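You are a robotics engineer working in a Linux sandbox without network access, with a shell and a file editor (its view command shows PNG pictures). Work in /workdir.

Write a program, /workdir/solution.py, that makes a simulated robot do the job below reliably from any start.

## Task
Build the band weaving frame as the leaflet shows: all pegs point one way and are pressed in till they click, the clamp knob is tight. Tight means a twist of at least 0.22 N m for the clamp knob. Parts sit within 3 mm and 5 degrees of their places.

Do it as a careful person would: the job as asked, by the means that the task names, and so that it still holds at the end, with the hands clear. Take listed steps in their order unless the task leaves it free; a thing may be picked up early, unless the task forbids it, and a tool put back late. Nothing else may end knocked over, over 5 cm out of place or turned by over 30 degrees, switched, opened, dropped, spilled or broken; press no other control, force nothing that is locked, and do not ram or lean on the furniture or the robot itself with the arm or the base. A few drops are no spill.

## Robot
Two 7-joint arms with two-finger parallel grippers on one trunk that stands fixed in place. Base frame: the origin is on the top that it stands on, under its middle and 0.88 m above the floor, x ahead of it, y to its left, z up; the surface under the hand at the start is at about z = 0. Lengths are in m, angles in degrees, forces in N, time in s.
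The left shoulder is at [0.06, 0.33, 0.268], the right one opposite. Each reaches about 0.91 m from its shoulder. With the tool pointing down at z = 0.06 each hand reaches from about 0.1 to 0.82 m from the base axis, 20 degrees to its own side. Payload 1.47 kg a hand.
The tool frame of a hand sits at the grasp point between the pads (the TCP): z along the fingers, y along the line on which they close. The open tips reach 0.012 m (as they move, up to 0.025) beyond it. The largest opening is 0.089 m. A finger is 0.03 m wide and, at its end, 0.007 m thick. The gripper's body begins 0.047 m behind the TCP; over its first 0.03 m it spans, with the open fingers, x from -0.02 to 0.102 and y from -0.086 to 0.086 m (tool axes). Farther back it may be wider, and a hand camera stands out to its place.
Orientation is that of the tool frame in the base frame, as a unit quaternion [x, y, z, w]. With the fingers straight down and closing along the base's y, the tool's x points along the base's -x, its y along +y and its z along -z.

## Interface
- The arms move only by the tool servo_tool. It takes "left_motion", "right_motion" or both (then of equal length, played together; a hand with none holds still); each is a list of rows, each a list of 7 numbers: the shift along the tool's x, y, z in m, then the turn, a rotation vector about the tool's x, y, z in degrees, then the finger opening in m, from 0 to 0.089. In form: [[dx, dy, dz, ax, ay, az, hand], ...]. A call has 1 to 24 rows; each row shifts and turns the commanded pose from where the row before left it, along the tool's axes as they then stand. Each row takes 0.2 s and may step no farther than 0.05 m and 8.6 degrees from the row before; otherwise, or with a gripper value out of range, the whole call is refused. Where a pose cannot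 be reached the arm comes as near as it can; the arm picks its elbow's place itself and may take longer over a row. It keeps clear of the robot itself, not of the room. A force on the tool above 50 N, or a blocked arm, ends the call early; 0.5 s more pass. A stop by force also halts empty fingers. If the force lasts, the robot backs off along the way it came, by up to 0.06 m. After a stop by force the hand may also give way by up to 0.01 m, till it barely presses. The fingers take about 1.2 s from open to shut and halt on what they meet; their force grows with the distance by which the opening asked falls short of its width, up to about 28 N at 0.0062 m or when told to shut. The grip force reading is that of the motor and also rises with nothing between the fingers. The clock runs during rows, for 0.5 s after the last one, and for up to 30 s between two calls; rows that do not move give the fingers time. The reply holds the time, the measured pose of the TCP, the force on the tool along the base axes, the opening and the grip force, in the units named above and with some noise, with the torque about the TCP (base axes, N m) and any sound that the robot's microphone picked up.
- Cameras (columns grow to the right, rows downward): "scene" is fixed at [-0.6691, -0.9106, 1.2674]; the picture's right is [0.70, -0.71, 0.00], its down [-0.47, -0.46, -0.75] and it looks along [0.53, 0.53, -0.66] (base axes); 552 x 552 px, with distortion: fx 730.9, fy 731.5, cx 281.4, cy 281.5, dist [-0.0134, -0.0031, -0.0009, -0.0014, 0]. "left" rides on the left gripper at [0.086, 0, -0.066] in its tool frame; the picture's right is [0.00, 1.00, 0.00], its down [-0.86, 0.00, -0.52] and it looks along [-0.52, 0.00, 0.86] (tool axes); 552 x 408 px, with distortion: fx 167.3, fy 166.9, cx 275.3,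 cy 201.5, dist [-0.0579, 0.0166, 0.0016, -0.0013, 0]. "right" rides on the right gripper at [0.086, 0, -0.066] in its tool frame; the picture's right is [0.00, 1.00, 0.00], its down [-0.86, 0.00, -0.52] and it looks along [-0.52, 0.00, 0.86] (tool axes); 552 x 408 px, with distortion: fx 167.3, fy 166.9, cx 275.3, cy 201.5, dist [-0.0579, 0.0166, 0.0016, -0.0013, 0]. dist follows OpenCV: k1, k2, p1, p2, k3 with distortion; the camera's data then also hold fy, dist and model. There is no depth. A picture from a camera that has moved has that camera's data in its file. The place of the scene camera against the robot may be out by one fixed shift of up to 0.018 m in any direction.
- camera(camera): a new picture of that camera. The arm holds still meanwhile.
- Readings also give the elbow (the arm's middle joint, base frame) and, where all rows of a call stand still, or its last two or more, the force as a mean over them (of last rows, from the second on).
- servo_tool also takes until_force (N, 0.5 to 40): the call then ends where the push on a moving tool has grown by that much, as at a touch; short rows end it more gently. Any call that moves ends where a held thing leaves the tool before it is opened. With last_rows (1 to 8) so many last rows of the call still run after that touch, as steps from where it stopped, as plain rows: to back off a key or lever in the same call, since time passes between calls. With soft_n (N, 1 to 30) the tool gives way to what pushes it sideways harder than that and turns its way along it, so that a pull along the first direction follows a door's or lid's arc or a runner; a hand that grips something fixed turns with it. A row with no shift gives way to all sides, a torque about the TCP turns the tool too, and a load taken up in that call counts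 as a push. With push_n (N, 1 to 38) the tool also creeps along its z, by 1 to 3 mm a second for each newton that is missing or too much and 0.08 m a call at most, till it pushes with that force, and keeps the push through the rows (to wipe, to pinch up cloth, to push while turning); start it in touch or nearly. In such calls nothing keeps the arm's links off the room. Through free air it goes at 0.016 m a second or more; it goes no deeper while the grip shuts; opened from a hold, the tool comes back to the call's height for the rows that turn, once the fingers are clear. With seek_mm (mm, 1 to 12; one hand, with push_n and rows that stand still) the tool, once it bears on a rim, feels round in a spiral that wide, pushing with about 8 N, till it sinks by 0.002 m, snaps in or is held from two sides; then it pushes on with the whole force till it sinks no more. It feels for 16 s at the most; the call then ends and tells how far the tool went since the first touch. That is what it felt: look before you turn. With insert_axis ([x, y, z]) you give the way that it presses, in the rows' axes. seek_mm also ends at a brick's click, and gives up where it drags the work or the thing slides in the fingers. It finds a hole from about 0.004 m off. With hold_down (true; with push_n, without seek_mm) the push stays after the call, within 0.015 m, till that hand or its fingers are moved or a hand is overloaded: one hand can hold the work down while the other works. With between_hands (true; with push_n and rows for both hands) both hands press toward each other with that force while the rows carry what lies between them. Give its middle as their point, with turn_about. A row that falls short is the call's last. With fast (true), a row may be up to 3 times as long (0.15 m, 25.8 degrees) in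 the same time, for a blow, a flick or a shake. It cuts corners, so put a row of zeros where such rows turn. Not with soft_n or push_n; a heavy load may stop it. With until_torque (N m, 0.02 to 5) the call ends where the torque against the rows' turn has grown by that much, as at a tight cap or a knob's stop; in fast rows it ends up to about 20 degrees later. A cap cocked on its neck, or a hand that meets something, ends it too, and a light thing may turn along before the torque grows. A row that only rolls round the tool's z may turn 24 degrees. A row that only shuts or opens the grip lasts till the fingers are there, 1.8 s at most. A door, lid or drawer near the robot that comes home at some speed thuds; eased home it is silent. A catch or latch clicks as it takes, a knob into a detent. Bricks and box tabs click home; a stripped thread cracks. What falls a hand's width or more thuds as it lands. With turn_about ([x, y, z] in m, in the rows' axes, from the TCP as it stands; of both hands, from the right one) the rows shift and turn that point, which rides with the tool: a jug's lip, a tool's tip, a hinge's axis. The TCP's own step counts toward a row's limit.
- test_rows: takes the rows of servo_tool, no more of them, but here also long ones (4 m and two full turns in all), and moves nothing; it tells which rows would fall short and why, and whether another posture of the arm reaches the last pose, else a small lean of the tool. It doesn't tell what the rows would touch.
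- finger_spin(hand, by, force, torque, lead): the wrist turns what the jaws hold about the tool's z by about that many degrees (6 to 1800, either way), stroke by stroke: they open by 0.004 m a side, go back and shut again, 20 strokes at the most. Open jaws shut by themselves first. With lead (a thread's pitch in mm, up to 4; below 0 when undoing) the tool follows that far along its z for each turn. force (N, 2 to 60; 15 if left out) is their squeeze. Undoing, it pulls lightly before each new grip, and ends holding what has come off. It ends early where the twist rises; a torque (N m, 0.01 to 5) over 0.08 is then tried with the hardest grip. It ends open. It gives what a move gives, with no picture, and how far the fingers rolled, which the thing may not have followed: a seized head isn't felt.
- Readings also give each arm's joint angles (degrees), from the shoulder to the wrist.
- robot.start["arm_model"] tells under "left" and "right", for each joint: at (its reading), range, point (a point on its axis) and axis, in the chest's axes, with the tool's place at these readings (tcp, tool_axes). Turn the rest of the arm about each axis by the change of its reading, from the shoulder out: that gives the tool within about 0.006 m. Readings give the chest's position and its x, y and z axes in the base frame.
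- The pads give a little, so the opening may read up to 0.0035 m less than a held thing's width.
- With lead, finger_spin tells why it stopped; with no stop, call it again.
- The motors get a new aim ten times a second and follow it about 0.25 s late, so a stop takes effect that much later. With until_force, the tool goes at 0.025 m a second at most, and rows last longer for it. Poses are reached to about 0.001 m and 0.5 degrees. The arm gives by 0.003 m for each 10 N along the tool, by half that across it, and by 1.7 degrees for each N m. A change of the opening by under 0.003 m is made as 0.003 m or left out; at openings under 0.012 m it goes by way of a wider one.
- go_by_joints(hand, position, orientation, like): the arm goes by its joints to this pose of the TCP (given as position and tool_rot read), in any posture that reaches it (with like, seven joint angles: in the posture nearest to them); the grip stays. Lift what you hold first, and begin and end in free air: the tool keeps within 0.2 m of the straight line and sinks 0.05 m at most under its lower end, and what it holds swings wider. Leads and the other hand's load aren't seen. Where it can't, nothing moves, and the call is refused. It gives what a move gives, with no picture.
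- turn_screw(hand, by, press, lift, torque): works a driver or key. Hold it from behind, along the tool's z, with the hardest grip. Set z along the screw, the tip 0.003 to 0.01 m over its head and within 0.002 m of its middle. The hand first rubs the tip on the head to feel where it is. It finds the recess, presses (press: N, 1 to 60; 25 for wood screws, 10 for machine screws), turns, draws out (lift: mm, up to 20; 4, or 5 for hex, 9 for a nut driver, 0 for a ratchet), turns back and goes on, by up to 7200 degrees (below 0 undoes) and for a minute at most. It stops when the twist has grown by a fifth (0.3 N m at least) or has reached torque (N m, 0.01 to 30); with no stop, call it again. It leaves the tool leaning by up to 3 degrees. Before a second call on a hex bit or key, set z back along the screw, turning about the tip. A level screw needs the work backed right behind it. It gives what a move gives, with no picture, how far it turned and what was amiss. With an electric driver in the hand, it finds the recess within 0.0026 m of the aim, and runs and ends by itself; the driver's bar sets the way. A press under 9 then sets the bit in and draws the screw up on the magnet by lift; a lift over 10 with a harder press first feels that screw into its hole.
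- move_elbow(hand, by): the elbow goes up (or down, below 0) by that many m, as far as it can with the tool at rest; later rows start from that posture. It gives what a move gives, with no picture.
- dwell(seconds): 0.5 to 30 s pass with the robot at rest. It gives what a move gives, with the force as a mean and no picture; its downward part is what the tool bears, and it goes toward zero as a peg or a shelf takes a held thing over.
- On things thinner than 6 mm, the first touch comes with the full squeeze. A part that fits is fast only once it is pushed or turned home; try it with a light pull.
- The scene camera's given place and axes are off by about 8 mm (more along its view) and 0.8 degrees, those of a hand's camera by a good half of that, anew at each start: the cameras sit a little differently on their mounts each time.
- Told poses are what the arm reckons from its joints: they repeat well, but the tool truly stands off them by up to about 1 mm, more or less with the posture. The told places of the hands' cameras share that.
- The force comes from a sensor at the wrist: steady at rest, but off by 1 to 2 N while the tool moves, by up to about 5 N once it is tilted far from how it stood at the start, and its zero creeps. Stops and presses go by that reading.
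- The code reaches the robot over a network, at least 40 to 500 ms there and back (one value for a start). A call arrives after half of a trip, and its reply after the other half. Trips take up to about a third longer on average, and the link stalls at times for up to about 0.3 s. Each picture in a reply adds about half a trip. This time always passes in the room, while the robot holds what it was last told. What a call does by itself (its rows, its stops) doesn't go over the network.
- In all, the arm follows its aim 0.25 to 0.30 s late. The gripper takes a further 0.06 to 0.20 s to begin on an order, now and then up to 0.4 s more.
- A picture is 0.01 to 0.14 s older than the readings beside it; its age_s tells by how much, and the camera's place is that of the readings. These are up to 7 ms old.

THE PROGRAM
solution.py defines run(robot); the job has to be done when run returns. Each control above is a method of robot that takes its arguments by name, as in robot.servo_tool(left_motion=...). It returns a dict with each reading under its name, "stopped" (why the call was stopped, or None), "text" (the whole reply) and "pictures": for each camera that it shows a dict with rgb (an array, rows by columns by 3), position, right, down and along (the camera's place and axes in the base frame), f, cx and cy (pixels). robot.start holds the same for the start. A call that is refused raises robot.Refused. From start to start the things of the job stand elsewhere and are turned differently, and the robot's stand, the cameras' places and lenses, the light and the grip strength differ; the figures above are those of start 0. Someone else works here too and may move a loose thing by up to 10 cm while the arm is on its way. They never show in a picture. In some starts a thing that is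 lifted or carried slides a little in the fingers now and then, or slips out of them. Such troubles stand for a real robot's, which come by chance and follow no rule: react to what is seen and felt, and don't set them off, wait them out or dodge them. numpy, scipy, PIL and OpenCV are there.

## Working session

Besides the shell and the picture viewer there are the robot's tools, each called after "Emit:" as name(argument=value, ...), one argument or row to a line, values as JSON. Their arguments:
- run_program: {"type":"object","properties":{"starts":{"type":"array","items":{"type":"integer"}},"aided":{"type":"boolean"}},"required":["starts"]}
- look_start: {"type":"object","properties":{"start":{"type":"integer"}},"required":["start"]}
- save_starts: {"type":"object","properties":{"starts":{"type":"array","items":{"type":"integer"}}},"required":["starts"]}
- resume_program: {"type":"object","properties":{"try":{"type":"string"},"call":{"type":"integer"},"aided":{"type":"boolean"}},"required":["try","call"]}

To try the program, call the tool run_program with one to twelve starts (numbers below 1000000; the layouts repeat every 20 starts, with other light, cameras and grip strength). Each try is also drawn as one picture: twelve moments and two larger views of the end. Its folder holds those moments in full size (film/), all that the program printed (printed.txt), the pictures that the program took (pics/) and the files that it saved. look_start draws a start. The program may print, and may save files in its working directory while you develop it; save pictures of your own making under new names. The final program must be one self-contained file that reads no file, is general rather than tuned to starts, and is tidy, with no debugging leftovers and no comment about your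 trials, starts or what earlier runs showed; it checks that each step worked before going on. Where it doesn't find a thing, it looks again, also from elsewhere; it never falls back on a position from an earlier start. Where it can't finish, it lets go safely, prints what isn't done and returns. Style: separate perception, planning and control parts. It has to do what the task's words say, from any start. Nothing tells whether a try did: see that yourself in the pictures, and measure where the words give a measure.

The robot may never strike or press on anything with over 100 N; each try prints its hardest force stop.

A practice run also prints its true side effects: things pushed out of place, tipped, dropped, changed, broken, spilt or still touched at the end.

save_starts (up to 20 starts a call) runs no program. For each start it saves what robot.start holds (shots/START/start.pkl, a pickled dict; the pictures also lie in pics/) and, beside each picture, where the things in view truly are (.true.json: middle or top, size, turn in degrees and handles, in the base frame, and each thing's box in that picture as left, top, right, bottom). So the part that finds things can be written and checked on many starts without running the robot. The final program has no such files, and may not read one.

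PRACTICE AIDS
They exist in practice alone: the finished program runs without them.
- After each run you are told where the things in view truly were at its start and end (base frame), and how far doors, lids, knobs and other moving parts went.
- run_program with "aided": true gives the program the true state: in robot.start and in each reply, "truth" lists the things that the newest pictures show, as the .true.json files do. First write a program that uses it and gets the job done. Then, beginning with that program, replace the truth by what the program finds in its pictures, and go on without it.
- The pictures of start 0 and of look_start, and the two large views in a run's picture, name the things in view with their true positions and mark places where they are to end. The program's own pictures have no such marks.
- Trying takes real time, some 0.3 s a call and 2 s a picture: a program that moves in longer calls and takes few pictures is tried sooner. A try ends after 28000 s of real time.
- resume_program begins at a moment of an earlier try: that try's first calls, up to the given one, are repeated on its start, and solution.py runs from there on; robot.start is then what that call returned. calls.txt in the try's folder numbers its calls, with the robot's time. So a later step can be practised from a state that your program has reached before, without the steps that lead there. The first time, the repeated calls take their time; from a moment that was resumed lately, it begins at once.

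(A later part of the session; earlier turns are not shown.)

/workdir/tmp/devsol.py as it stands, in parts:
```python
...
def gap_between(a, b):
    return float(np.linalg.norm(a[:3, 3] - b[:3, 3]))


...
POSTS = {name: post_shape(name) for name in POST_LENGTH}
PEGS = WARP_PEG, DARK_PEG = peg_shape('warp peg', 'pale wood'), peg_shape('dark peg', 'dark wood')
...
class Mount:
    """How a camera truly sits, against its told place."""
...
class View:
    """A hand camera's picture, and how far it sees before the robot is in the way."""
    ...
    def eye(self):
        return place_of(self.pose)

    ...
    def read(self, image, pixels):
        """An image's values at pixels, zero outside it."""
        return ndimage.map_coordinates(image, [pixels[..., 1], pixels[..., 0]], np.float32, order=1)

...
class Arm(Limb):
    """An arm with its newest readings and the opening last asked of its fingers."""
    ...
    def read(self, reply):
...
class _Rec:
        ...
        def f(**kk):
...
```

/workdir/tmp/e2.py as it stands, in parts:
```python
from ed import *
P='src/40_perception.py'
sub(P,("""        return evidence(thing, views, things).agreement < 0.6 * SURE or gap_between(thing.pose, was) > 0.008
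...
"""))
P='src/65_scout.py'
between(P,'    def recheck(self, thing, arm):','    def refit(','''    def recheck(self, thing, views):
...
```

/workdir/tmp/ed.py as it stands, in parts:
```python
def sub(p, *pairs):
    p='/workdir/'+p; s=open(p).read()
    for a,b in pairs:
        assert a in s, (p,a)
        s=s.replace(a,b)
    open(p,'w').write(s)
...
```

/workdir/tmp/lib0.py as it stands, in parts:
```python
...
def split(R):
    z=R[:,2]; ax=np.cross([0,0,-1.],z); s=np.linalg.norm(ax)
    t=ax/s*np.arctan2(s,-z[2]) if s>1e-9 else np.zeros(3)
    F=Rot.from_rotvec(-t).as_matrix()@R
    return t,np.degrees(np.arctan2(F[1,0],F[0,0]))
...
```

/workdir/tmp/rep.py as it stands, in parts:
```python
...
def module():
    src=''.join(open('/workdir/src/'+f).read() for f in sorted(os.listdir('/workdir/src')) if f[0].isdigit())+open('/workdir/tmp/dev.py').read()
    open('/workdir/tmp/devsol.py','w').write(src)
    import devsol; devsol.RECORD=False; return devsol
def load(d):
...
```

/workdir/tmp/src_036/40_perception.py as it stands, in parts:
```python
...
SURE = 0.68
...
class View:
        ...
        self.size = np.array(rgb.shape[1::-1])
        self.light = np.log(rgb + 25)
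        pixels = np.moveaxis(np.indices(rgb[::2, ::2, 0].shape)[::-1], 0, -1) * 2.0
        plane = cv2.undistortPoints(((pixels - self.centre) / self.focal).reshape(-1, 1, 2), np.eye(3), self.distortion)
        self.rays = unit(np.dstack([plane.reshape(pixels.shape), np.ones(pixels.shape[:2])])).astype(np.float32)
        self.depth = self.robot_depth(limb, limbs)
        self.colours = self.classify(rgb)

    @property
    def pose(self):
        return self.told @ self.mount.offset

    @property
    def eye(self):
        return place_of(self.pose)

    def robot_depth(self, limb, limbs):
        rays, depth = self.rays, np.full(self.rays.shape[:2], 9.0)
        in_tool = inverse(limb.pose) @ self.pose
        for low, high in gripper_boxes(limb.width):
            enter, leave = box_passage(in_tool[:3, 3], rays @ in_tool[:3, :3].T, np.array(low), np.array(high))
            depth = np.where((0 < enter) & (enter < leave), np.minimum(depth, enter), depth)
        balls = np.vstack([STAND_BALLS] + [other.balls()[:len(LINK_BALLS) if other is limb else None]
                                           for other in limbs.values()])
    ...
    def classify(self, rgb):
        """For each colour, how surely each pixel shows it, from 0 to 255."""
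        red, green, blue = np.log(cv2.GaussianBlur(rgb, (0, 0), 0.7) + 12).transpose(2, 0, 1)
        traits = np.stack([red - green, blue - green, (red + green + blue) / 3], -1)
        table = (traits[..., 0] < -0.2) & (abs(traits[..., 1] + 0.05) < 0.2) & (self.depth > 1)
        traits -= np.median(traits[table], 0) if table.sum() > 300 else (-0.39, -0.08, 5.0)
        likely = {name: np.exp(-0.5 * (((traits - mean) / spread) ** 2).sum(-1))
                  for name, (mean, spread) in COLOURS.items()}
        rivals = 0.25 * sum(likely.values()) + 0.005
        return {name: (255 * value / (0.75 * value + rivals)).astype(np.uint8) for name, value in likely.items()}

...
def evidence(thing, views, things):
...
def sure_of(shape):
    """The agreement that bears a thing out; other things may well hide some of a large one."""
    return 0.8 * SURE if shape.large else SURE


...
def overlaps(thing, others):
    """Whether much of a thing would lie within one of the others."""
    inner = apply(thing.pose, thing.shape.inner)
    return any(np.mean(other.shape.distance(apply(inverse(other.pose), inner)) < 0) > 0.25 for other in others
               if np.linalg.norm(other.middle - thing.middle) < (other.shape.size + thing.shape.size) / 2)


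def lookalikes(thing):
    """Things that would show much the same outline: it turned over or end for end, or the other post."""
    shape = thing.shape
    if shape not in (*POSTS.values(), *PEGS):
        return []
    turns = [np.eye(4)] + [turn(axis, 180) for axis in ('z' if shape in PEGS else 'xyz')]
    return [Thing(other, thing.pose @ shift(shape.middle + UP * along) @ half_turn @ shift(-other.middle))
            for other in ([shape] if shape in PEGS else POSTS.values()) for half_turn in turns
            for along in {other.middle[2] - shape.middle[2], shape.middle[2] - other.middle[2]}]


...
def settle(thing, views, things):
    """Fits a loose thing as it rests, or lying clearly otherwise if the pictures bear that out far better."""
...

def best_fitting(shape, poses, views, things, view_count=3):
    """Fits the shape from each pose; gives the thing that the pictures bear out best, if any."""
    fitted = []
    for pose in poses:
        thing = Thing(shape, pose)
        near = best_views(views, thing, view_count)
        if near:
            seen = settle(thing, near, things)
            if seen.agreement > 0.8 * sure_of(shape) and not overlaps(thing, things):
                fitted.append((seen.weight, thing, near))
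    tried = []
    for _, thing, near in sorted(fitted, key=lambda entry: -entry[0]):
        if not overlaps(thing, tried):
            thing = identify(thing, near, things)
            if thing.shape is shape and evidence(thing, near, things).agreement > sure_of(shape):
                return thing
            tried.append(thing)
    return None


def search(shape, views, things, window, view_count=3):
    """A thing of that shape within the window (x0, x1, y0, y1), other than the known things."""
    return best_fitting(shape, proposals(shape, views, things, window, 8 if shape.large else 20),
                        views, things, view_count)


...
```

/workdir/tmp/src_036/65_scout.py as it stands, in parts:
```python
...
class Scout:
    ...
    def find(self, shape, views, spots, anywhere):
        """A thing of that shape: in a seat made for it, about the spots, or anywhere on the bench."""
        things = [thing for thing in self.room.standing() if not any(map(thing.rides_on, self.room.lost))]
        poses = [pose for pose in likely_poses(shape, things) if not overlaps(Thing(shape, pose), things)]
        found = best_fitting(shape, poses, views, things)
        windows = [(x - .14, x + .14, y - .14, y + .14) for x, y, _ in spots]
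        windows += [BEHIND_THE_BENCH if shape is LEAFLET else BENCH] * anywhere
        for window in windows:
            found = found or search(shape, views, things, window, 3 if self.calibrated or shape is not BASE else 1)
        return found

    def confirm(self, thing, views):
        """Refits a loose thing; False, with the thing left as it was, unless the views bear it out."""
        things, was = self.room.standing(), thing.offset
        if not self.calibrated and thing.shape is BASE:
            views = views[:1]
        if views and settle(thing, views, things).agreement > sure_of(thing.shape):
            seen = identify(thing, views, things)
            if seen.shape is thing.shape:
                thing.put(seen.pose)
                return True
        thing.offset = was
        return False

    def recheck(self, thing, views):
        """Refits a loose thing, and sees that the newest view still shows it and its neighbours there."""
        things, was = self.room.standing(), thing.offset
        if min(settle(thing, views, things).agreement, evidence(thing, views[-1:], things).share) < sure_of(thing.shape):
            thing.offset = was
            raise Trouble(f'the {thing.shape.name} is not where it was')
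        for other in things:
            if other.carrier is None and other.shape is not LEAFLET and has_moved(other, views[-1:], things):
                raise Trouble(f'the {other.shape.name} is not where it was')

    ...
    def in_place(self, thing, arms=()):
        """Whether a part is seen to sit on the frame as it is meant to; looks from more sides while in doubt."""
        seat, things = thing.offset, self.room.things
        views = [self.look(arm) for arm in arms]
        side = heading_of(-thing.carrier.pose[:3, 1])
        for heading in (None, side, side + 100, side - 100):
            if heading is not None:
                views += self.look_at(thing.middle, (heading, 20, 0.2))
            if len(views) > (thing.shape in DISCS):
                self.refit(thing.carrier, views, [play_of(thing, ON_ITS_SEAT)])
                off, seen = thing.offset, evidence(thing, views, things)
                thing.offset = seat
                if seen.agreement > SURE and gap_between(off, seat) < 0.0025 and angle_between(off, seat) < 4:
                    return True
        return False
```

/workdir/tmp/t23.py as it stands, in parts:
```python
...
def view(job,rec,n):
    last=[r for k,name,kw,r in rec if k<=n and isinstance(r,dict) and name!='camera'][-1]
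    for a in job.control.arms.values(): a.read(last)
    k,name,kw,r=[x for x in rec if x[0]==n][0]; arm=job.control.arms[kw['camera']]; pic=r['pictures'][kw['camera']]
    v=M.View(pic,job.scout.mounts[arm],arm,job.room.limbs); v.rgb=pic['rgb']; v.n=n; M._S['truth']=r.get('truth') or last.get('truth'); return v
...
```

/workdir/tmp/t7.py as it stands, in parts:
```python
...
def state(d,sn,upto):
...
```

```bash
cd /workdir/tmp; cat t41.py; cat t7.py; cat t23.py; cat dev.py; cat ed.py; ls ../runs | tail -15
```

```text
import rep,numpy as np,cv2,sys
M=rep.module(); d=sys.argv[1]
job=rep.replay(M,d,int(sys.argv[2])); rec=rep.load(d)
from t23 import view
room=job.room; tray=room.of_shape(M.TRAY)[0]
vs=[view(job,rec,n) for n,name,kw,r in rec if name=='camera' and n<=int(sys.argv[2])]
for c in M.CRADLES:
    t=M.Thing(M.WARP_PEG,tray.pose@M.shift(c)); near=M.best_views(vs,t,3); others=[o for o in room.things if o.shape not in M.PEGS]
    e=M.settle(t,near,others); v=near[0]; px=v.project(M.apply(t.pose,t.shape.inner)).round().astype(int)
    print((t.middle*1e3).round(),[v.n for v in near],e.found,e.sought,round(e.colour,2),np.median(v.rgb[px[:,1],px[:,0]],0))
print([t.shape.name for t in room.things])
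v=[v for v in vs if v.n==int(sys.argv[3])][0]
cv2.imwrite('/workdir/tmp/m.jpg',np.hstack([v.rgb[:,:,::-1],np.dstack([v.colours[k] for k in ('table','pale wood','brass')])]))
import rep,numpy as np,sys,time,pickle,glob,cv2
M=rep.module()
def state(d,sn,upto):
    rec=rep.load(d); S=pickle.load(open(f'/workdir/runs/{d}/s{sn:04d}.pkl','rb'))
    last=[r for n,name,kw,r in rec if n<=upto and isinstance(r,dict) and name!='camera'][-1]
    class Rb: start=dict(last,**S['start']); Refused=ValueError
    job=M.Job(Rb); al=[M.Thing(M._SH[n],o) for n,o,c in S['things']]
    for t,(n,o,c) in zip(al,S['things']): t.carrier=None if c is None else job.control.arms[c] if isinstance(c,str) else al[c]
    k=len(al)-S['nlost']; job.room.things,job.room.lost=al[:k],al[k:]
    for a,m in job.scout.mounts.items(): m.offset=S['mounts'][a.hand]
    job.room.clutter.heights,job.room.clutter.near=S['heights'],S['near']; job.scout.calibrated=job.surveyed=True
    M._log=print; M._S['job']=job; M._S['truth']=last.get('truth',[])
    return job,rec
if __name__=='__main__':
    job,rec=state('027_start4',98,109); arm=job.control.arms['left']
    for n,name,kw,r in rec:
        if 104<=n<=110 or 160<=n<=170:
            if name=='go_by_joints':
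                q=np.array([kw['like']]); print(n,kw['hand'],q[0].round(),np.round(kw['position'],3),'got',r if isinstance(r,str) else np.round(r[kw['hand']+'_joint angles']),round(job.room.arm_gap(arm,q,.052)[0]*1e3))
    job,rec=state('027_start4',210,176); arm=job.control.arms['left']; print(arm.joints,job.room.held_by(arm))
    for seed in range(4):
        t0=time.time()
        try: print(np.round(M.plan_path(job.room,arm,np.array([29,17,1,115,31,94,29.]),np.random.default_rng(seed))).tolist())
        except M.Trouble as e: print(e)
        print(time.time()-t0)
from t7 import *
def view(job,rec,n):
    last=[r for k,name,kw,r in rec if k<=n and isinstance(r,dict) and name!='camera'][-1]
    for a in job.control.arms.values(): a.read(last)
    k,name,kw,r=[x for x in rec if x[0]==n][0]; arm=job.control.arms[kw['camera']]; pic=r['pictures'][kw['camera']]
    v=M.View(pic,job.scout.mounts[arm],arm,job.room.limbs); v.rgb=pic['rgb']; v.n=n; M._S['truth']=r.get('truth') or last.get('truth'); return v
if __name__=='__main__':
    job,rec=state('030_start1',121,151); v=view(job,rec,151); base=job.base; post=job.room.of_shape(M.POSTS['short post'])[0]; post.put(base.pose@M.POST_SEAT['short post'],base)
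    print(M._err(base),M.evidence(base,[v],job.room.things))
    try: job.scout.refit(base,[v],[M.play_of(post,M.ON_ITS_SEAT)])
    except M.Trouble as e: print(e)
    print(M._err(base),M.evidence(base,[v],job.room.things),M._err(post),M.evidence(post,[v],job.room.things)); M._draw('t',job.room,v)


# ---------------- development wrapper ----------------
import pickle as _pk, time as _tm, traceback as _tb, os as _os
np.set_printoptions(precision=1, suppress=True, linewidth=200)
RESUME = None
_S = dict(n=0, t=0.0, truth=[], depth=0, pic=0)
_SH = {s.name: s for s in STOCK}
_NAMES = {'base': 'weaving frame base', 'short post': 'short frame post', 'tall post': 'tall frame post', 'warp peg': 'warp peg', 'dark peg': 'dark heddle peg',
          'tension block': 'tension block', 'washer': 'brass washer', 'clamp knob': 'clamp knob', 'tray': 'weaving frame board'}
def _log(*a):
    with open('log.txt', 'a') as f: print(f"{_S['n']:4d} {_S['t']:6.0f} " + '  ' * _S['depth'] + ' '.join(map(str, a)), file=f)
def _err(th):
    c = [t for t in _S['truth'] if t['name'] == _NAMES.get(th.shape.name) and 'centre' in t]
    if not c: return f'{th.shape.name}@{(th.middle*1e3).round().astype(int)}'
    t = min(c, key=lambda t: np.linalg.norm(t['centre'] - th.middle))
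    return f"{th.shape.name} err{(th.middle - t['centre']) * 1e3} yaw {yaw_of(th.pose):.1f}/{t.get('yaw')} tilt {t.get('tilt')}"
class _Rec:
    """Counts, logs and records every call."""
    def __init__(self, robot):
        self.robot, self.start, self.Refused = robot, robot.start, robot.Refused
        self.save('start', {}, robot.start)
    def save(self, name, kw, r):
        if not RECORD: return
        if isinstance(r, dict):
            r = dict(r); r['pictures'] = {k: dict(p, rgb=cv2.imencode('.png', np.ascontiguousarray(p['rgb']))[1]) for k, p in (r.get('pictures') or {}).items()}
        with open('rec.pkl', 'ab') as f: _pk.dump((_S['n'], name, kw, r), f)
    def __getattr__(self, n):
        def f(**kk):
            _S['n'] += 1
            try: r = getattr(self.robot, n)(**kk)
            except self.Refused as e: _log('REFUSED', n, str(e)[:260]); self.save(n, kk, str(e)); raise
            self.save(n, kk, r); _S['t'] = r.get('time_s', _S['t'])
            if r.get('truth'): _moved(r['truth']); _S['truth'] = r['truth']
            if r.get('stopped') and 'as much as was asked' not in r['stopped']: _log('STOP', n, r['stopped'][:150])
            h = [l for l in r.get('text', '').split('\n') if l.startswith('heard')]
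            if h: _log(h)
            return r
        return f
RECORD = True
def _moved(truth):
    job = _S.get('job'); known = _S.setdefault('known', {})
    held = [t for t in job.room.things if isinstance(t.carrier, Limb)] if job else []
    for name in {t['name'] for t in truth if 'centre' in t and 'yaw' in t}:
        now = [t for t in truth if t['name'] == name and 'yaw' in t]; old = known.setdefault(name, [])
        for t in now:
            c = np.array(t['centre'])
            if any(_NAMES.get(h.shape.name) == name and (name != 'warp peg' or np.linalg.norm(h.middle - c) < .03 or c[2] > .26) for h in held):
                old[:] = [o for o in old if np.linalg.norm(o[0] - c) > .025 and name == 'warp peg'] + [(c, t['yaw'], t.get('tilt'))]; continue
            k = min(range(len(old)), key=lambda k: np.linalg.norm(old[k][0] - c), default=None)
            if k is None or (name == 'warp peg' or name not in _NAMES.values()) and np.linalg.norm(old[k][0] - c) > .03: old.append((c, t['yaw'], t.get('tilt'))); continue
            if np.linalg.norm(old[k][0] - c) > .0021 or abs(wrap(old[k][1] - t['yaw'])) > 1.5 and name not in ('clamp knob', 'brass washer'):
                _log('MOVED', name, ((c - old[k][0]) * 1e3).round(), 'to', (c * 1e3).round(), 'yaw', old[k][1], t['yaw'], 'tilt', t.get('tilt')); old[k] = (c, t['yaw'], t.get('tilt'))
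def _wrap(cls, name, before=None, after=None):
    f = getattr(cls, name)
    def g(self, *a, **k):
        if before: _log(name, before(self, *a, **k))
        _S['depth'] += bool(before); t0 = _tm.process_time()
        try: r = f(self, *a, **k)
        finally: _S['depth'] -= bool(before)
        if after:
            try: _log(name, '->', after(self, r, *a, **k), f'[{_tm.process_time() - t0:.1f}s]')
            except Exception as e: _log('DEVERR', name, repr(e))
        return r
    setattr(cls, name, g)
def _d(c): return f'{c.limb.hand} c{c.cost:.2f} at{(c.poses[-1][:3,3]*1e3).round().astype(int)} z{c.poses[-1][:3,2].round(2).tolist()} q{c.joints[-1].round().astype(int)}'
def _gi(c): return GRIPS[c.thing.shape].index(c.grip) if c.grip in GRIPS[c.thing.shape] else -1
_look = Scout.look
def _l(self, arm):
    pic = self.control.picture(arm)
    v = View(pic, self.mounts[arm], arm, self.room.limbs); v.rgb = pic['rgb']; v.n = _S['n']; _S['view'] = v; _S['views'] = _S.get('views', [])[-3:] + [v]
    return v
Scout.look = _l
def _draw(tag, room, v=None):
    v = v or _S['view']; things = room.things; sc = 1.5
    im = cv2.resize(v.rgb[:, :, ::-1].copy(), None, fx=sc, fy=sc, interpolation=cv2.INTER_CUBIC)
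    for th in things:
        loc, px, n, ok = v.find_edges(th, things, 1.5); uv = v.project(apply(th.pose, loc))
        for u, o in zip(uv, ok): cv2.circle(im, tuple(np.round(((u + .5) * sc - .5) * 8).astype(int)), 8, (255, 0, 0) if o else (0, 0, 255), -1, cv2.LINE_AA, 3)
    cv2.imwrite(f'o{v.n:04d}_{tag}.jpg', im)
def _ev(th, room):
    e = evidence(th, [_S['view']], room.things); return f'ev{e.found}/{e.sought},{e.colour:.2f}'
_wrap(Scout, 'survey', lambda s: '', lambda s, r: '\n' + '\n'.join(' ' * 16 + _err(t) for t in s.room.things))
_wrap(Scout, 'take_stock', None, lambda s, r, *a, **k: f'missing {[x.name for x in r]} views {len(a[1])}')
def _sight(s, r, c, w):
    vs = _S['views'][-2 if w else -1:]
    for v in vs: _draw('sight', s.room, v)
    _log('   views', [(f'{e.found}/{e.sought}') for e in (evidence(c.thing, [v], s.room.things) for v in vs)], 'side mount', (inverse(s.mounts[w].offset) @ vs[-1].mount.offset)[:3, 3] * 1e3 if w else ''); d = c.thing.offset @ c.grip.pose
    return f'{_err(c.thing)} {_ev(c.thing, s.room)} slid{(c.thing.middle - apply(c.limb.pose @ inverse(c.grip.pose), c.thing.shape.middle)) * 1e3} {np.degrees(turn_between(np.eye(4), d))}' + (f' | {_err(c.seat.anchor)} {_ev(c.seat.anchor, s.room)}' if c.seat.anchor else '')
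_wrap(Scout, 'sight', None, _sight)
_rc = Scout.recheck
def _recheck(self, th, arm):
    try: _rc(self, th, arm)
    finally: _draw('pick', self.room); _log('recheck', _err(th), _ev(th, self.room))
Scout.recheck = _recheck
def _inp(s, r, th, arm=()): _draw('check', s.room); return f'{r} {_err(th)} {_ev(th, s.room)}'
_wrap(Scout, 'in_place', None, _inp)
_wrap(Planner, 'first_pick', None, lambda s, r, t, seat: f'g{_gi(r[0])} {_d(r[0])} ' + ('' if r[1] is seat else f'via {r[1].pose[:2,3]*1e3}'))
_wrap(Planner, 'haul', None, lambda s, r, t: f'{(RAIL_HANDLES + BLOCK_HANDLES).index(r[0].grip)} {_d(r[0])} {r[1][:3,3]*1e3}')
_wrap(Fitter, 'haul', lambda s, c, m: '', lambda s, r, c, m: _err(c.thing))
_wrap(Planner, 'side_views', None, lambda s, r, *a: f'{len(r)} {_d(r[0]) if r else None}')
_wrap(Planner, 'onward', None, lambda s, r, *a: _d(r))
_wrap(Planner, 'strokes', None, lambda s, r, *a: f'{r[1]} {_d(r[0])}')
_wrap(Fitter, 'set_against', lambda s, cs, **k: f'{len(cs)} {_d(cs[0]) if cs else None}')
_wrap(Fitter, 'start_peg', None, lambda s, r, c, cl: f'{r} {_err(c.thing)}')
_wrap(Fitter, 'slide_in', lambda s, c, *a: '', lambda s, r, c, *a: f'out {c.out*1e3:.1f} F{c.limb.force}')
_wrap(Control, 'creep', None, lambda s, r, arm, d: f'{r} {arm.pose[:3,3]*1e3} out {s.course.out*1e3:.1f} F{arm.force}')
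_wrap(Control, 'feel', None, lambda s, r, arm, goal, *a: f'{arm.hand} left{(goal[:3,3]-arm.pose[:3,3])*1e3} F{arm.force}')
_wrap(Clamp, 'close', None, lambda s, r, f, t: f'{f} {r} click {s.clicked} span {s.span*1e3:.1f} F{s.forces} astray{s.astray(s.presser)*1e3}')
_wrap(Clamp, 'step', None, lambda s, r, a: f'span {s.span*1e3:.1f} F{s.forces} astray{s.astray(s.presser)*1e3}{s.astray(s.holder)*1e3} tilt {angle_between(s.presser.pose, s.lines[s.presser]):.1f} lat{s.presser.force-s.free[s.presser]}')
_sv = Control.servo
def _servo(self, m, **o):
    r = _sv(self, m, **o)
    if 'until_torque' in o:
        a = next(iter(m)); _log('turn', r, f'{a.pose[:3,3]*1e3} F{a.force} M{a.torque.round(2).tolist()} q{a.joints.round().astype(int)}')
    return r
Control.servo = _servo
VERBOSE = False
def _dump(job):
    room = job.room; al = room.things + room.lost
    ref = lambda c: None if c is None else c.hand if isinstance(c, Limb) else al.index(c)
    _pk.dump(dict(n=_S['n'], start={k: v for k, v in job.start.items() if k in ('arm_model', 'chest axes', 'chest position')}, things=[(t.shape.name, t.offset, ref(t.carrier)) for t in al], nlost=len(room.lost),
                  mounts={a.hand: m.offset for a, m in job.scout.mounts.items()}, heights=room.clutter.heights, near=room.clutter.near, step=job.steps[0][0],
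                  opening={h: a.opening for h, a in job.control.arms.items()}, surveyed=job.surveyed, calibrated=job.scout.calibrated), open(f"s{_S['n']:04d}.pkl", 'wb'))
_att = Job.attempt
def _attempt(self, name, step):
    def st():
        _log('=== STEP', name); _dump(self)
        try: step()
        except Trouble as e: _log('TROUBLE', e); raise
    return _att(self, name, st)
Job.attempt = _attempt
DROPS = 0
HAULS = 0
def _stress(job):
    rng = np.random.default_rng(int(abs(job.start['left_position'][0]) * 1e5 + abs(job.start['right_position'][1]) * 1e4))
    plan = {s: int(rng.integers(1, 8)) for s in STOCK if s not in (BASE, TRAY, LEAFLET) and rng.random() < DROPS * (0.6 if s in POSTS.values() else 1)}
    _log('drop plan', {s.name: k for s, k in plan.items()})
    call = Control.call
    def c(self, name, **kw):
        r = call(self, name, **kw)
        for arm in self.arms.values():
            held = self.room.held_by(arm)
            if held is not None and held.shape in plan and (kw.get('hand') == arm.hand or f'{arm.hand}_motion' in kw and kw.get('until_force') == STRAY_TOUCH):
                plan[held.shape] -= 1
                if plan[held.shape] <= 0:
                    del plan[held.shape]; _log('DROP', held.shape.name, (held.middle * 1e3).round())
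                    self.robot.servo_tool(**{f'{arm.hand}_motion': [[0, 0, 0, 0, 0, 0, min(arm.width + .012, .089)]] * 3})
                    call(self, 'servo_tool', **{f'{arm.hand}_motion': [[0, 0, 0, 0, 0, 0, 0.0]] * 3})
        return r
    Control.call = c
    force = {[BLOCK, WASHER, KNOB][int(rng.integers(3))]} if rng.random() < HAULS else set()
    tc = Planner.taking_cost
    def t(self, things):
        if things[0].shape in force: force.clear(); return np.inf
        return tc(self, things)
    Planner.taking_cost = t
def run(robot):
    t0 = _tm.time()
    if RESUME:
        d = _pk.load(open(RESUME, 'rb')); robot.start.update(d['start']); _S['n'] = d['n']
    job = Job(_Rec(robot)); job.start = robot.start; _S['job'] = job
    if RESUME:
        al = [Thing(_SH[n], o) for n, o, c in d['things']]
        for t, (n, o, c) in zip(al, d['things']): t.carrier = None if c is None else job.control.arms[c] if isinstance(c, str) else al[c]
        k = len(al) - d['nlost']; job.room.things, job.room.lost = al[:k], al[k:]
        for a, m in job.scout.mounts.items(): m.offset = d['mounts'][a.hand]; a.opening = d['opening'][a.hand]
        job.room.clutter.heights, job.room.clutter.near = d['heights'], d['near']
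        job.steps = job.steps[[n for n, _ in job.steps].index(d['step']) if 'step' in d else 5 - d['steps']:]; job.surveyed = d['surveyed']; job.scout.calibrated = d['calibrated']
    if DROPS or HAULS: _stress(job)
    if SKIP: job.steps = [s for s in job.steps if not any(k in s[0] for k in SKIP)]
    if STOP_AFTER: job.steps = job.steps[:STOP_AFTER]
    try: job.run()
    except Exception: _log(_tb.format_exc()); print(_tb.format_exc()[-300:])
    print(f"calls {_S['n']} real {_tm.time() - t0:.0f}s cpu {_tm.process_time():.0f}s")
STOP_AFTER = 0
SKIP = ()
def sub(p, *pairs):
    p='/workdir/'+p; s=open(p).read()
    for a,b in pairs:
        assert a in s, (p,a)
        s=s.replace(a,b)
    open(p,'w').write(s)
def between(p,a,b,new):
    p='/workdir/'+p; s=open(p).read(); i=s.index(a); j=s.index(b,i) if b else len(s); open(p,'w').write(s[:i]+new+s[j:])
035_start54
035_start55
035_start57
035_start58
035_start59
036_start62
036_start63
036_start64
036_start65
036_start66
036_start67
036_start68
036_start70
036_start72
036_start78
```

```bash
cd /workdir/tmp; cat rep.py; cat t35.py; cat t39.py; cat t42.py; cat t40.py; cat lg.sh; nproc; free -g
```

```text
"""Offline replay of a recorded run: rep.load(dir) -> records; rep.views(dir); rep.replay(dir, upto)"""
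import sys,os,pickle,types,cv2,numpy as np
sys.path.insert(0,'/workdir/tmp')
def module():
    src=''.join(open('/workdir/src/'+f).read() for f in sorted(os.listdir('/workdir/src')) if f[0].isdigit())+open('/workdir/tmp/dev.py').read()
    open('/workdir/tmp/devsol.py','w').write(src)
    import devsol; devsol.RECORD=False; return devsol
def load(d):
    out=[]
    with open(f'/workdir/runs/{d}/rec.pkl','rb') as f:
        while True:
            try: n,name,kw,r=pickle.load(f)
            except EOFError: break
            if isinstance(r,dict):
                for p in r['pictures'].values(): p['rgb']=cv2.imdecode(p['rgb'],1)
            out.append((n,name,kw,r))
    return out
class End(BaseException): pass
class Fake:
    class Refused(Exception): pass
    def __init__(s,rec,upto): s.rec=rec; s.start=rec[0][3]; s.k=0; s.upto=upto
    def __getattr__(s,name):
        def f(**kw):
            s.k+=1
            if s.k>=len(s.rec) or s.rec[s.k][0]>s.upto: raise End('end')
            n,nm,k0,r=s.rec[s.k]
            if nm!=name or k0.get('camera')!=kw.get('camera') or k0.get('hand')!=kw.get('hand'): raise End(f'diverged at {n}: {name} vs {nm}')
            if isinstance(r,str): raise s.Refused(r)
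            return r
        return f
def replay(M,d,upto=10**9,resume=None):
    os.makedirs('/workdir/tmp/rep',exist_ok=True); os.chdir('/workdir/tmp/rep'); os.system('rm -f *')
    M._S.update(n=0,depth=0); M.RESUME=resume
    try: M.run(Fake(load(d),upto))
    except End as e: print(e)
    return M._S['job']
def views(M,d,mounts=None):
    rec=load(d); st=rec[0][3]
    if 'arm_model' not in st: st=dict(pickle.load(open(f"/workdir/shots/{int(d.split('start')[1])%20}/start.pkl",'rb')),**st)
    arms={h:M.Arm(st,h) for h in M.HANDS}; mounts=mounts or {h:M.Mount(np.eye(4)) for h in M.HANDS}; V=[]
    for n,name,kw,r in rec[1:]:
        if name=='camera':
            h=kw['camera']; v=M.View(r['pictures'][h],mounts[h],arms[h],arms); v.n=n; v.hand=h; v.rgb=r['pictures'][h]['rgb']; v.truth=r.get('truth'); v.tool=arms[h].pose; V.append(v)
        elif isinstance(r,dict):
            for a in arms.values(): a.read(r)
    return V,mounts,arms
from t7 import *
d,sn=sys.argv[1],int(sys.argv[2]); name=sys.argv[3]
job,rec=state(d,sn,sn); P=job.planner; room=job.room
th=room.of_shape(M._SH[name])[0]
seat=M.Seat(M.POST_SEAT[name],job.base,M.MORTISE_DEPTH) if 'post' in name else M.Seat(M.BLOCK_SEAT,job.base,M.STUD_TOP-M.RAIL_TOP)
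G=M.GRIPS[th.shape]
ends=P.ends(th,seat)
for limb,pl in ends.items():
    print(limb.hand,'placings',[(G.index(c.grip),round(c.cost,1)) for c in pl])
    print(limb.hand,'picks',[(G.index(c.grip),round(c.cost,1)) for c in P.picks(limb,th,G)])
t0=time.time(); fp=P.free_places(th); print('free',len(fp),time.time()-t0)
so=list(M.islice(P.stopovers(th,ends),120)); print('stopovers',len(so),time.time()-t0)
for s in so[:120:6]: print((M.apply(s.pose,th.shape.middle)*1e3).round(),round(M.yaw_of(s.pose)),round(s.cost,1),round(P.best_pick([th],P.ends(th,s))[1],1))
print(time.time()-t0)
from t7 import *
job,rec=state('035_start58',686,686); P=job.planner; room=job.room; base=job.base
th=room.of_shape(M.BLOCK)
c,m=P.haul(th)
th[0].put(base.pose@M.BLOCK_SEAT,base)
w=room.of_shape(M.WASHER); w[0].put(M.shift(.3,.262,0)); print(P.taking_cost(w))
for limb in room.limbs.values(): print([(M.BLOCK_HANDLES.index(c.grip),round(c.cost,1)) for c in P.picks(limb,base,M.BLOCK_HANDLES)])
for d in (.04,.1,.14):
    with base.supposed_at(M.shift(0,-d,0)@base.pose): print(P.taking_cost(w),P.sole_gaps(base,[base.pose]))
w[0].put(M.shift(.3,.285,.008)); print(P.taking_cost(w)); P.haul(w)
from t34 import *
ims=[]
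for a in sys.argv[1:]:
    d,sn,name=a.split(':'); sn=int(sn); job,rec=state(d,sn,sn); th=job.room.of_shape(M._SH[name])[0]
    print(d,M._err(th),(th.middle*1e3).round(),'up in part',th.pose[2,:3].round(2).tolist())
    P=job.planner; G=M.GRIPS[th.shape]
    print('   picks',[(l.hand[0],G.index(c.grip),round(float(c.cost),1)) for l in job.room.limbs.values() for c in P.picks(l,th,G)][:14])
    best=None
    for n,nm,kw,r in rec:
        if nm=='camera' and sn-70<n<=sn:
            from t23 import view
            v=view(job,rec,n); px,seen=v.sees(th.middle[None]); w=seen[0]/np.linalg.norm(v.eye-th.middle)*(np.abs(px[0]-(276,180))<(200,140)).all()
            if best is None or w>best[0]: best=(w,v,px[0])
    w,v,c=best; x0,y0=np.clip(c.astype(int)-100,0,(352,208)); im=cv2.resize(np.ascontiguousarray(v.rgb[y0:y0+200,x0:x0+200,::-1]),None,fx=1.8,fy=1.8,interpolation=cv2.INTER_CUBIC)
    for u in v.project(M.apply(th.pose,th.shape.edges[::2,:3])): cv2.circle(im,tuple(((u-(x0,y0))*1.8).astype(int)),1,(0,0,255),-1)
    ims.append(im)
while len(ims)%3: ims.append(ims[0]*0)
cv2.imwrite('m.jpg',np.vstack([np.hstack(ims[k:k+3]) for k in range(0,len(ims),3)]))
import rep,numpy as np,cv2,sys
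d=sys.argv[1]; rec=rep.load(d)
ims=[(n,list(r['pictures'].values())[0]['rgb']) for n,name,kw,r in rec if name=='camera' and int(sys.argv[2])<=n<=int(sys.argv[3])]
print([n for n,_ in ims])
ims=[np.ascontiguousarray(i[:,:,::-1]) for _,i in ims][-4:]
while len(ims)<4: ims.append(ims[0]*0)
cv2.imwrite('m.jpg',np.vstack([np.hstack(ims[:2]),np.hstack(ims[2:])]))
#!/bin/bash
# lg.sh run from to : log lines without survey details
awk -v a=${2:-0} -v b=${3:-99999} '$1 ~ /^[0-9]+$/ && $1>=a && $1<=b' /workdir/runs/$1/log.txt | grep -v -E 'take_stock|survey ->' | cut -c1-${W:-200}
2
               total        used        free      shared  buff/cache   available
Mem:               3           0           3           0           0           3
Swap:              0           0           0
```

```bash
cd /workdir/tmp; time python3 t41.py 036_start65 83 66 2>&1 | tail -15
```

```text
end
[296. 530.  24.] [66, 24, 69] 142 150 0.17 [250.  246.5 202. ]
[303. 484.  24.] [66, 69, 24] 139 149 0.2 [251.  246.  202.5]
[309. 439.  24.] [69, 66, 24] 140 154 0.31 [255.  250.  193.5]
[316. 393.  24.] [69, 66, 24] 132 150 0.83 [208.  174.5 120. ]
[178. 512.  24.] [66, 24, 69] 165 182 0.14 [250. 248. 210.]
[184. 466.  24.] [66, 69, 24] 182 182 0.05 [129.5  90.5  66. ]
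[190. 420.  24.] [66, 69, 24] 181 183 0.93 [213.5 181.5 130. ]
['base', 'leaflet', 'tray', 'tall post', 'short post', 'tension block', 'dark peg', 'warp peg', 'warp peg', 'clamp knob', 'washer']
real	0m29.224s
user	0m28.877s
sys	0m0.348s
```

View /workdir/tmp/m.jpg

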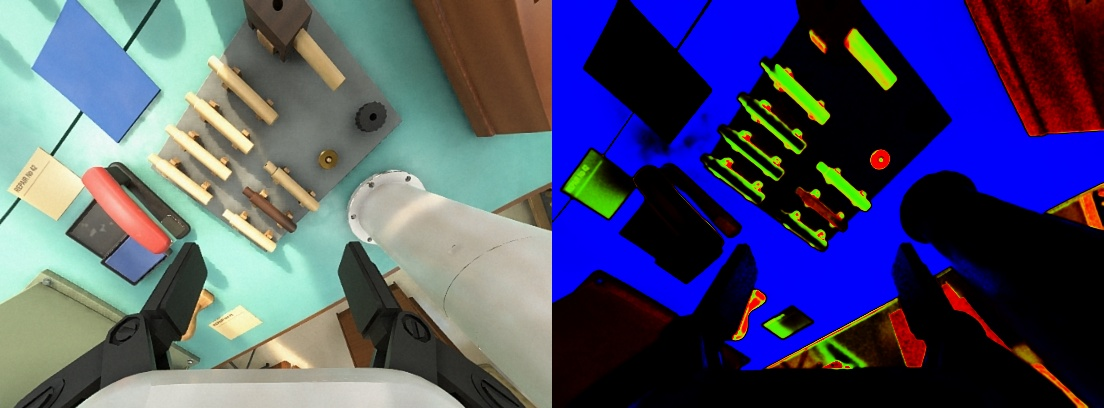

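```bash
cd /workdir/tmp; cat > t43.py <<'E'
import rep,numpy as np,cv2,sys,glob,pickle
M=rep.module()
res=[]
for d in sorted(glob.glob('/workdir/runs/03[3-6]_*')):
    d=d.split('/')[-1]
    try: rec=rep.load(d)
    except Exception as e: continue
    best=(0,0);
    for n,name,kw,r in rec:
        if name=='camera' and not isinstance(r,str):
            im=list(r['pictures'].values())[0]['rgb'][:260].astype(int)
            w=((im[...,0]>240)&(im[...,1]>225)&(im[...,2]<im[...,0]-15)).mean(); t=((im[...,1]>243)&(im[...,0]<im[...,1]-15)).mean()
            res.append((w,t,d,n))
pickle.dump(res,open('clip.pkl','wb'))
import collections
for k in (0,1):
    b={}
    for r in res:
        if r[2] not in b or r[k]>b[r[2]][k]: b[r[2]]=r
    print([(round(r[k],3),r[2],r[3]) for r in sorted(b.values(),key=lambda r:-r[k])[:10]])
E
time python3 t43.py
```

```text
[(np.float64(0.122), '036_start72', 568), (np.float64(0.095), '034_start34', 117), (np.float64(0.08), '036_start68', 336), (np.float64(0.072), '036_start70', 334), (np.float64(0.071), '034_start35', 212), (np.float64(0.061), '036_start65', 715), (np.float64(0.055), '036_start67', 675), (np.float64(0.048), '033_start30', 98), (np.float64(0.047), '036_start78', 255), (np.float64(0.046), '035_start40', 62)]
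[(np.float64(0.304), '036_start72', 610), (np.float64(0.28), '036_start65', 715), (np.float64(0.193), '035_start51', 248), (np.float64(0.157), '034_start34', 203), (np.float64(0.139), '036_start70', 334), (np.float64(0.118), '035_start40', 291), (np.float64(0.102), '034_start35', 64), (np.float64(0.087), '036_start68', 145), (np.float64(0.056), '033_start30', 972), (np.float64(0.051), '036_start78', 376)]
real	0m24.300s
user	0m22.507s
sys	0m1.154s
```

```bash
cd /workdir/tmp; cat > t44.py <<'E'
from t23 import *
rows=[]
for a in sys.argv[1:]:
    d,n=a.split(':'); n=int(n)
    sns=sorted(int(f[-8:-4]) for f in glob.glob(f'/workdir/runs/{d}/s0*.pkl')); sn=max([s for s in sns if s<=n] or sns[:1])
    job,rec=state(d,sn,n); v=view(job,rec,n)
    rows.append(np.hstack([v.rgb[:,:,::-1],np.dstack([v.colours[k] for k in ('table','pale wood','red wood')])]))
    im=v.rgb.astype(int); m=(im[...,1]>243)&(im[...,0]<im[...,1]-15)
    if m.any(): print(a,np.percentile(im[m],[5,50,95],axis=0).tolist())
cv2.imwrite('m.jpg',cv2.resize(np.vstack(rows),None,fx=.8,fy=.8))
E
python3 t44.py 036_start72:610 036_start65:715 035_start51:248 034_start34:117
```

```text
036_start72:610 [[156.0, 247.0, 222.0], [183.0, 255.0, 245.0], [230.0, 255.0, 255.0]]Traceback (most recent call last):
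  File "/workdir/tmp/t44.py", line 5, in <module>
    sns=sorted(int(f[-8:-4]) for f in glob.glob(f'/workdir/runs/{d}/s0*.pkl')); sn=max([s for s in sns if s<=n] or sns[:1])
                                                                                   ~~~^^^^^^^^^^^^^^^^^^^^^^^^^^^^^^^^^^^^^
ValueError: max() iterable argument is empty
```

View /workdir/tmp/m.jpg

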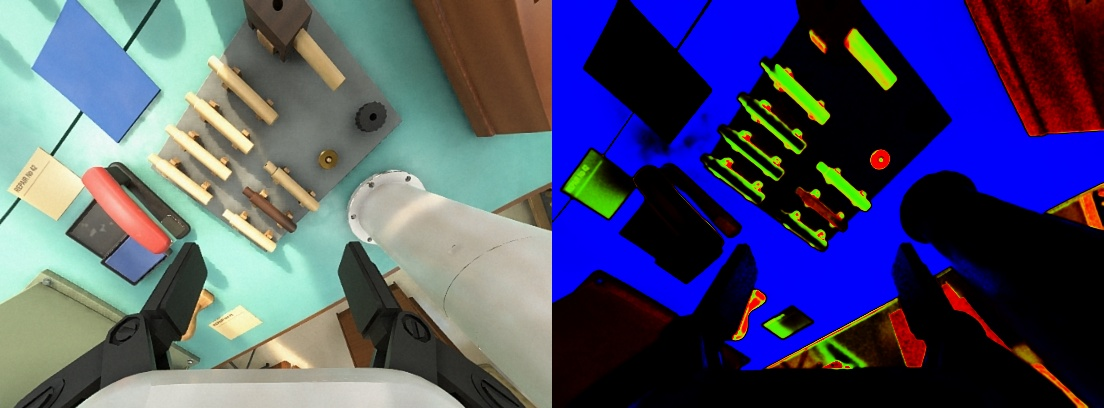

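```bash
cd /workdir/tmp; cat > t44.py <<'E'
import rep,numpy as np,cv2,sys
M=rep.module()
rows=[]
for a in sys.argv[1:]:
    d,n=a.split(':'); n=int(n); rec=rep.load(d); st=rec[0][3]
    arms={h:M.Arm(st,h) for h in M.HANDS}
    last=[r for k,name,kw,r in rec if k<=n and isinstance(r,dict) and name!='camera'][-1]
    for x in arms.values(): x.read(last)
    k,name,kw,r=[x for x in rec if x[0]==n][0]; pic=r['pictures'][kw['camera']]
    v=M.View(pic,M.Mount(np.eye(4)),arms[kw['camera']],arms); v.rgb=pic['rgb']
    rows.append(np.hstack([v.rgb[:,:,::-1],np.dstack([v.colours[k] for k in ('table','pale wood','red wood')])]))
    im=v.rgb.astype(int); m=(im[...,1]>243)&(im[...,0]<im[...,1]-15)
    if m.any(): print(a,np.percentile(im[m],[5,50,95],axis=0).tolist())
cv2.imwrite('m.jpg',cv2.resize(np.vstack(rows),None,fx=.8,fy=.8))
E
python3 t44.py 036_start72:610 036_start65:715 035_start51:248 034_start34:117
```

```text
036_start72:610 [[156.0, 247.0, 222.0], [183.0, 255.0, 245.0], [230.0, 255.0, 255.0]]
036_start65:715 [[175.0, 248.0, 221.0], [203.0, 255.0, 246.0], [230.0, 255.0, 255.0]]
035_start51:248 [[153.0, 244.0, 221.0], [157.0, 248.0, 225.0], [190.0, 252.0, 230.0]]
034_start34:117 [[156.0, 244.0, 223.0], [163.0, 251.0, 231.0], [230.0, 255.0, 240.0]]
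```

View /workdir/tmp/m.jpg

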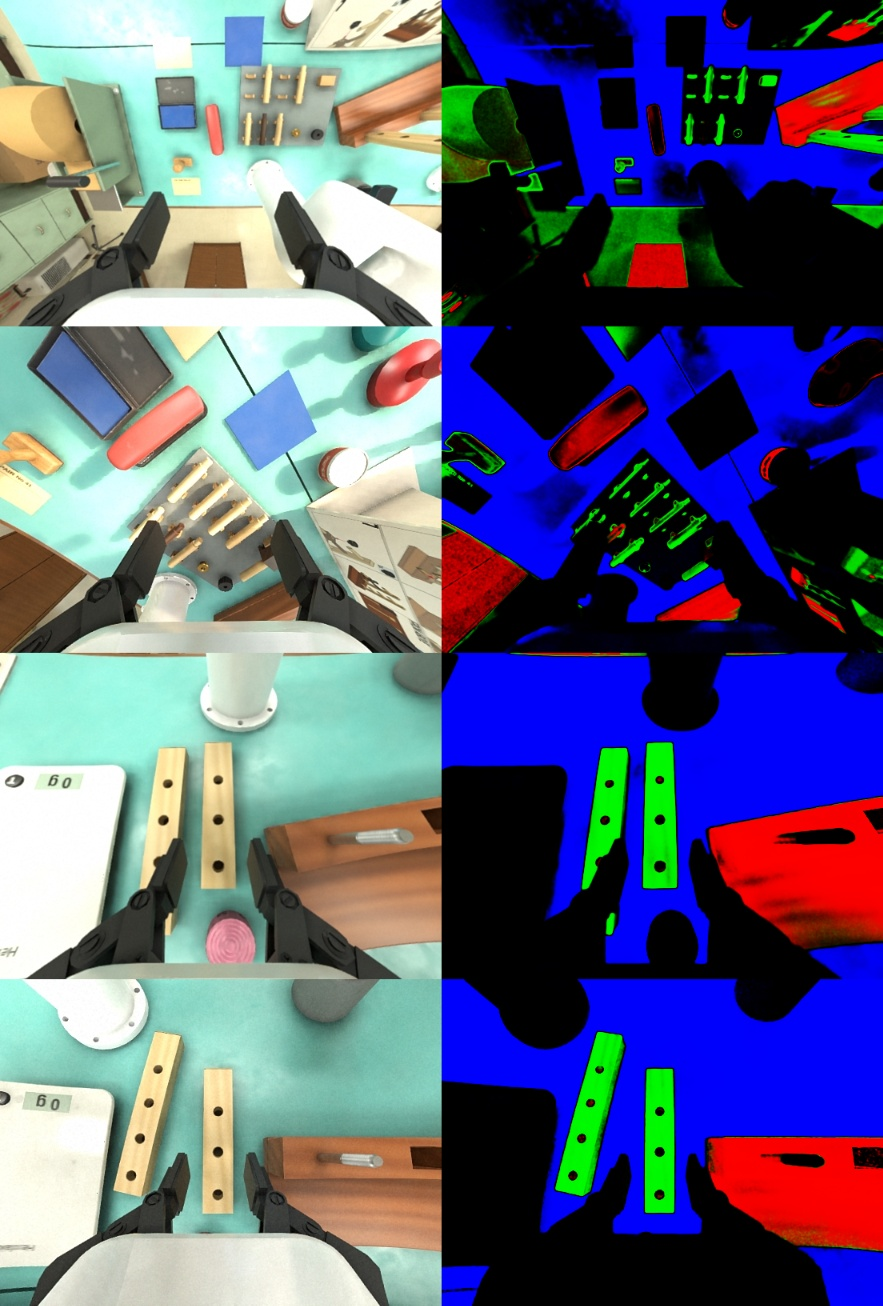

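```bash
cd /workdir/tmp; python3 - <<'E'
from ed import *
sub('src/40_perception.py',
("""        rivals = 0.25 * sum(likely.values()) + 0.005
""","""        glare = np.clip((rgb.max(-1) - 230) / 15, 0, 1)
        for name, tint in (('table', red < np.minimum(green, blue) - 0.03),
                           ('pale wood', (abs(red - green - 0.08) < 0.105) & (green > blue + 0.05)),
                           ('paper', (abs(red - green - 0.01) < 0.04) & (abs(green - blue - 0.03) < 0.06))):
            likely[name] = np.maximum(likely[name], glare * tint)
        rivals = 0.25 * sum(likely.values()) + 0.005
"""),
('''        """For each colour, how surely each pixel shows it, from 0 to 255."""''','''        """For each colour, how surely each pixel shows it, from 0 to 255; in glare only a tint is left."""'''),
("""    @property
    def weight(self):
""","""    @property
    def likeness(self):
        \"\"\"The agreement for a thing that is expected there: a whole outline will do in any light.\"\"\"
        return max(self.agreement, 0.75 * self.share)

    @property
    def weight(self):
"""),
("""    \"\"\"Things that would show much the same outline: it turned over or end for end, or the other post.\"\"\"""",
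 """    \"\"\"Things that would show much the same outline: it turned over or end for end, or its fellow.\"\"\""""),
("for other in ([shape] if shape in PEGS else POSTS.values()) for half_turn in turns","for other in (PEGS if shape in PEGS else POSTS.values()) for half_turn in turns"),
("""def best_fitting(shape, poses, views, things, view_count=3):
    \"\"\"Fits the shape from each pose; gives the thing that the pictures bear out best, if any.\"\"\"
    fitted = []
""","""def best_fitting(shape, poses, views, things, measure, view_count=3):
    \"\"\"Fits the shape from each pose; gives the thing that the pictures bear out best, if any
    does by that measure of the evidence.\"\"\"
    fitted = []
"""),
("if seen.agreement > 0.8 * sure_of(shape) and not overlaps(thing, things):","if measure(seen) > 0.8 * sure_of(shape) and not overlaps(thing, things):"),
("if thing.shape is shape and evidence(thing, near, things).agreement > sure_of(shape):","if thing.shape is shape and measure(evidence(thing, near, things)) > sure_of(shape):"),
("""                        views, things, view_count)""","""                        views, things, lambda seen: seen.agreement, view_count)"""))
sub('src/65_scout.py',
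("found = best_fitting(shape, poses, views, things)","found = best_fitting(shape, poses, views, things, lambda seen: seen.likeness)"),
("if views and settle(thing, views, things).agreement > sure_of(thing.shape):","if views and settle(thing, views, things).likeness > sure_of(thing.shape):"),
("if min(settle(thing, views, things).agreement, evidence","if min(settle(thing, views, things).likeness, evidence"),
("if seen.agreement > SURE and gap_between(off, seat)","if seen.likeness > SURE and gap_between(off, seat)"))
E
python3 t44.py 036_start72:610 036_start65:715 036_start65:66 036_start70:334; python3 t41.py 036_start65 83 66 | tail -9;  python3 t44.py 036_start72:610 036_start65:715 036_start65:66 036_start70:334
```

```text
036_start72:610 [[156.0, 247.0, 222.0], [183.0, 255.0, 245.0], [230.0, 255.0, 255.0]]
036_start65:715 [[175.0, 248.0, 221.0], [203.0, 255.0, 246.0], [230.0, 255.0, 255.0]]
036_start65:66 [[183.0, 244.0, 223.0], [195.0, 246.0, 230.0], [225.0, 249.0, 240.0]]
036_start70:334 [[166.0, 246.0, 221.0], [187.0, 255.0, 241.0], [229.0, 255.0, 255.0]]
end
[296. 529.  24.] [66, 24, 69] 143 149 0.98 [251.  247.5 208. ]
[303. 484.  24.] [66, 69, 24] 140 149 0.98 [250.5 246.  201.5]
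[310. 438.  24.] [69, 66, 24] 140 154 0.98 [255. 250. 193.]
[316. 393.  24.] [69, 66, 24] 133 150 0.95 [206.5 173.5 119. ]
[179. 512.  24.] [66, 24, 69] 165 182 0.97 [250.  248.  207.5]
[184. 467.  24.] [66, 69, 24] 181 182 0.05 [127.   88.5  63.5]
[190. 421.  24.] [66, 69, 24] 179 183 0.93 [212.5 181.  129. ]
['base', 'leaflet', 'tray', 'tall post', 'short post', 'tension block', 'dark peg', 'warp peg', 'warp peg', 'warp peg', 'warp peg', 'warp peg', 'warp peg', 'clamp knob', 'washer']
036_start72:610 [[156.0, 247.0, 222.0], [183.0, 255.0, 245.0], [230.0, 255.0, 255.0]]
036_start65:715 [[175.0, 248.0, 221.0], [203.0, 255.0, 246.0], [230.0, 255.0, 255.0]]
036_start65:66 [[183.0, 244.0, 223.0], [195.0, 246.0, 230.0], [225.0, 249.0, 240.0]]
036_start70:334 [[166.0, 246.0, 221.0], [187.0, 255.0, 241.0], [229.0, 255.0, 255.0]]
```

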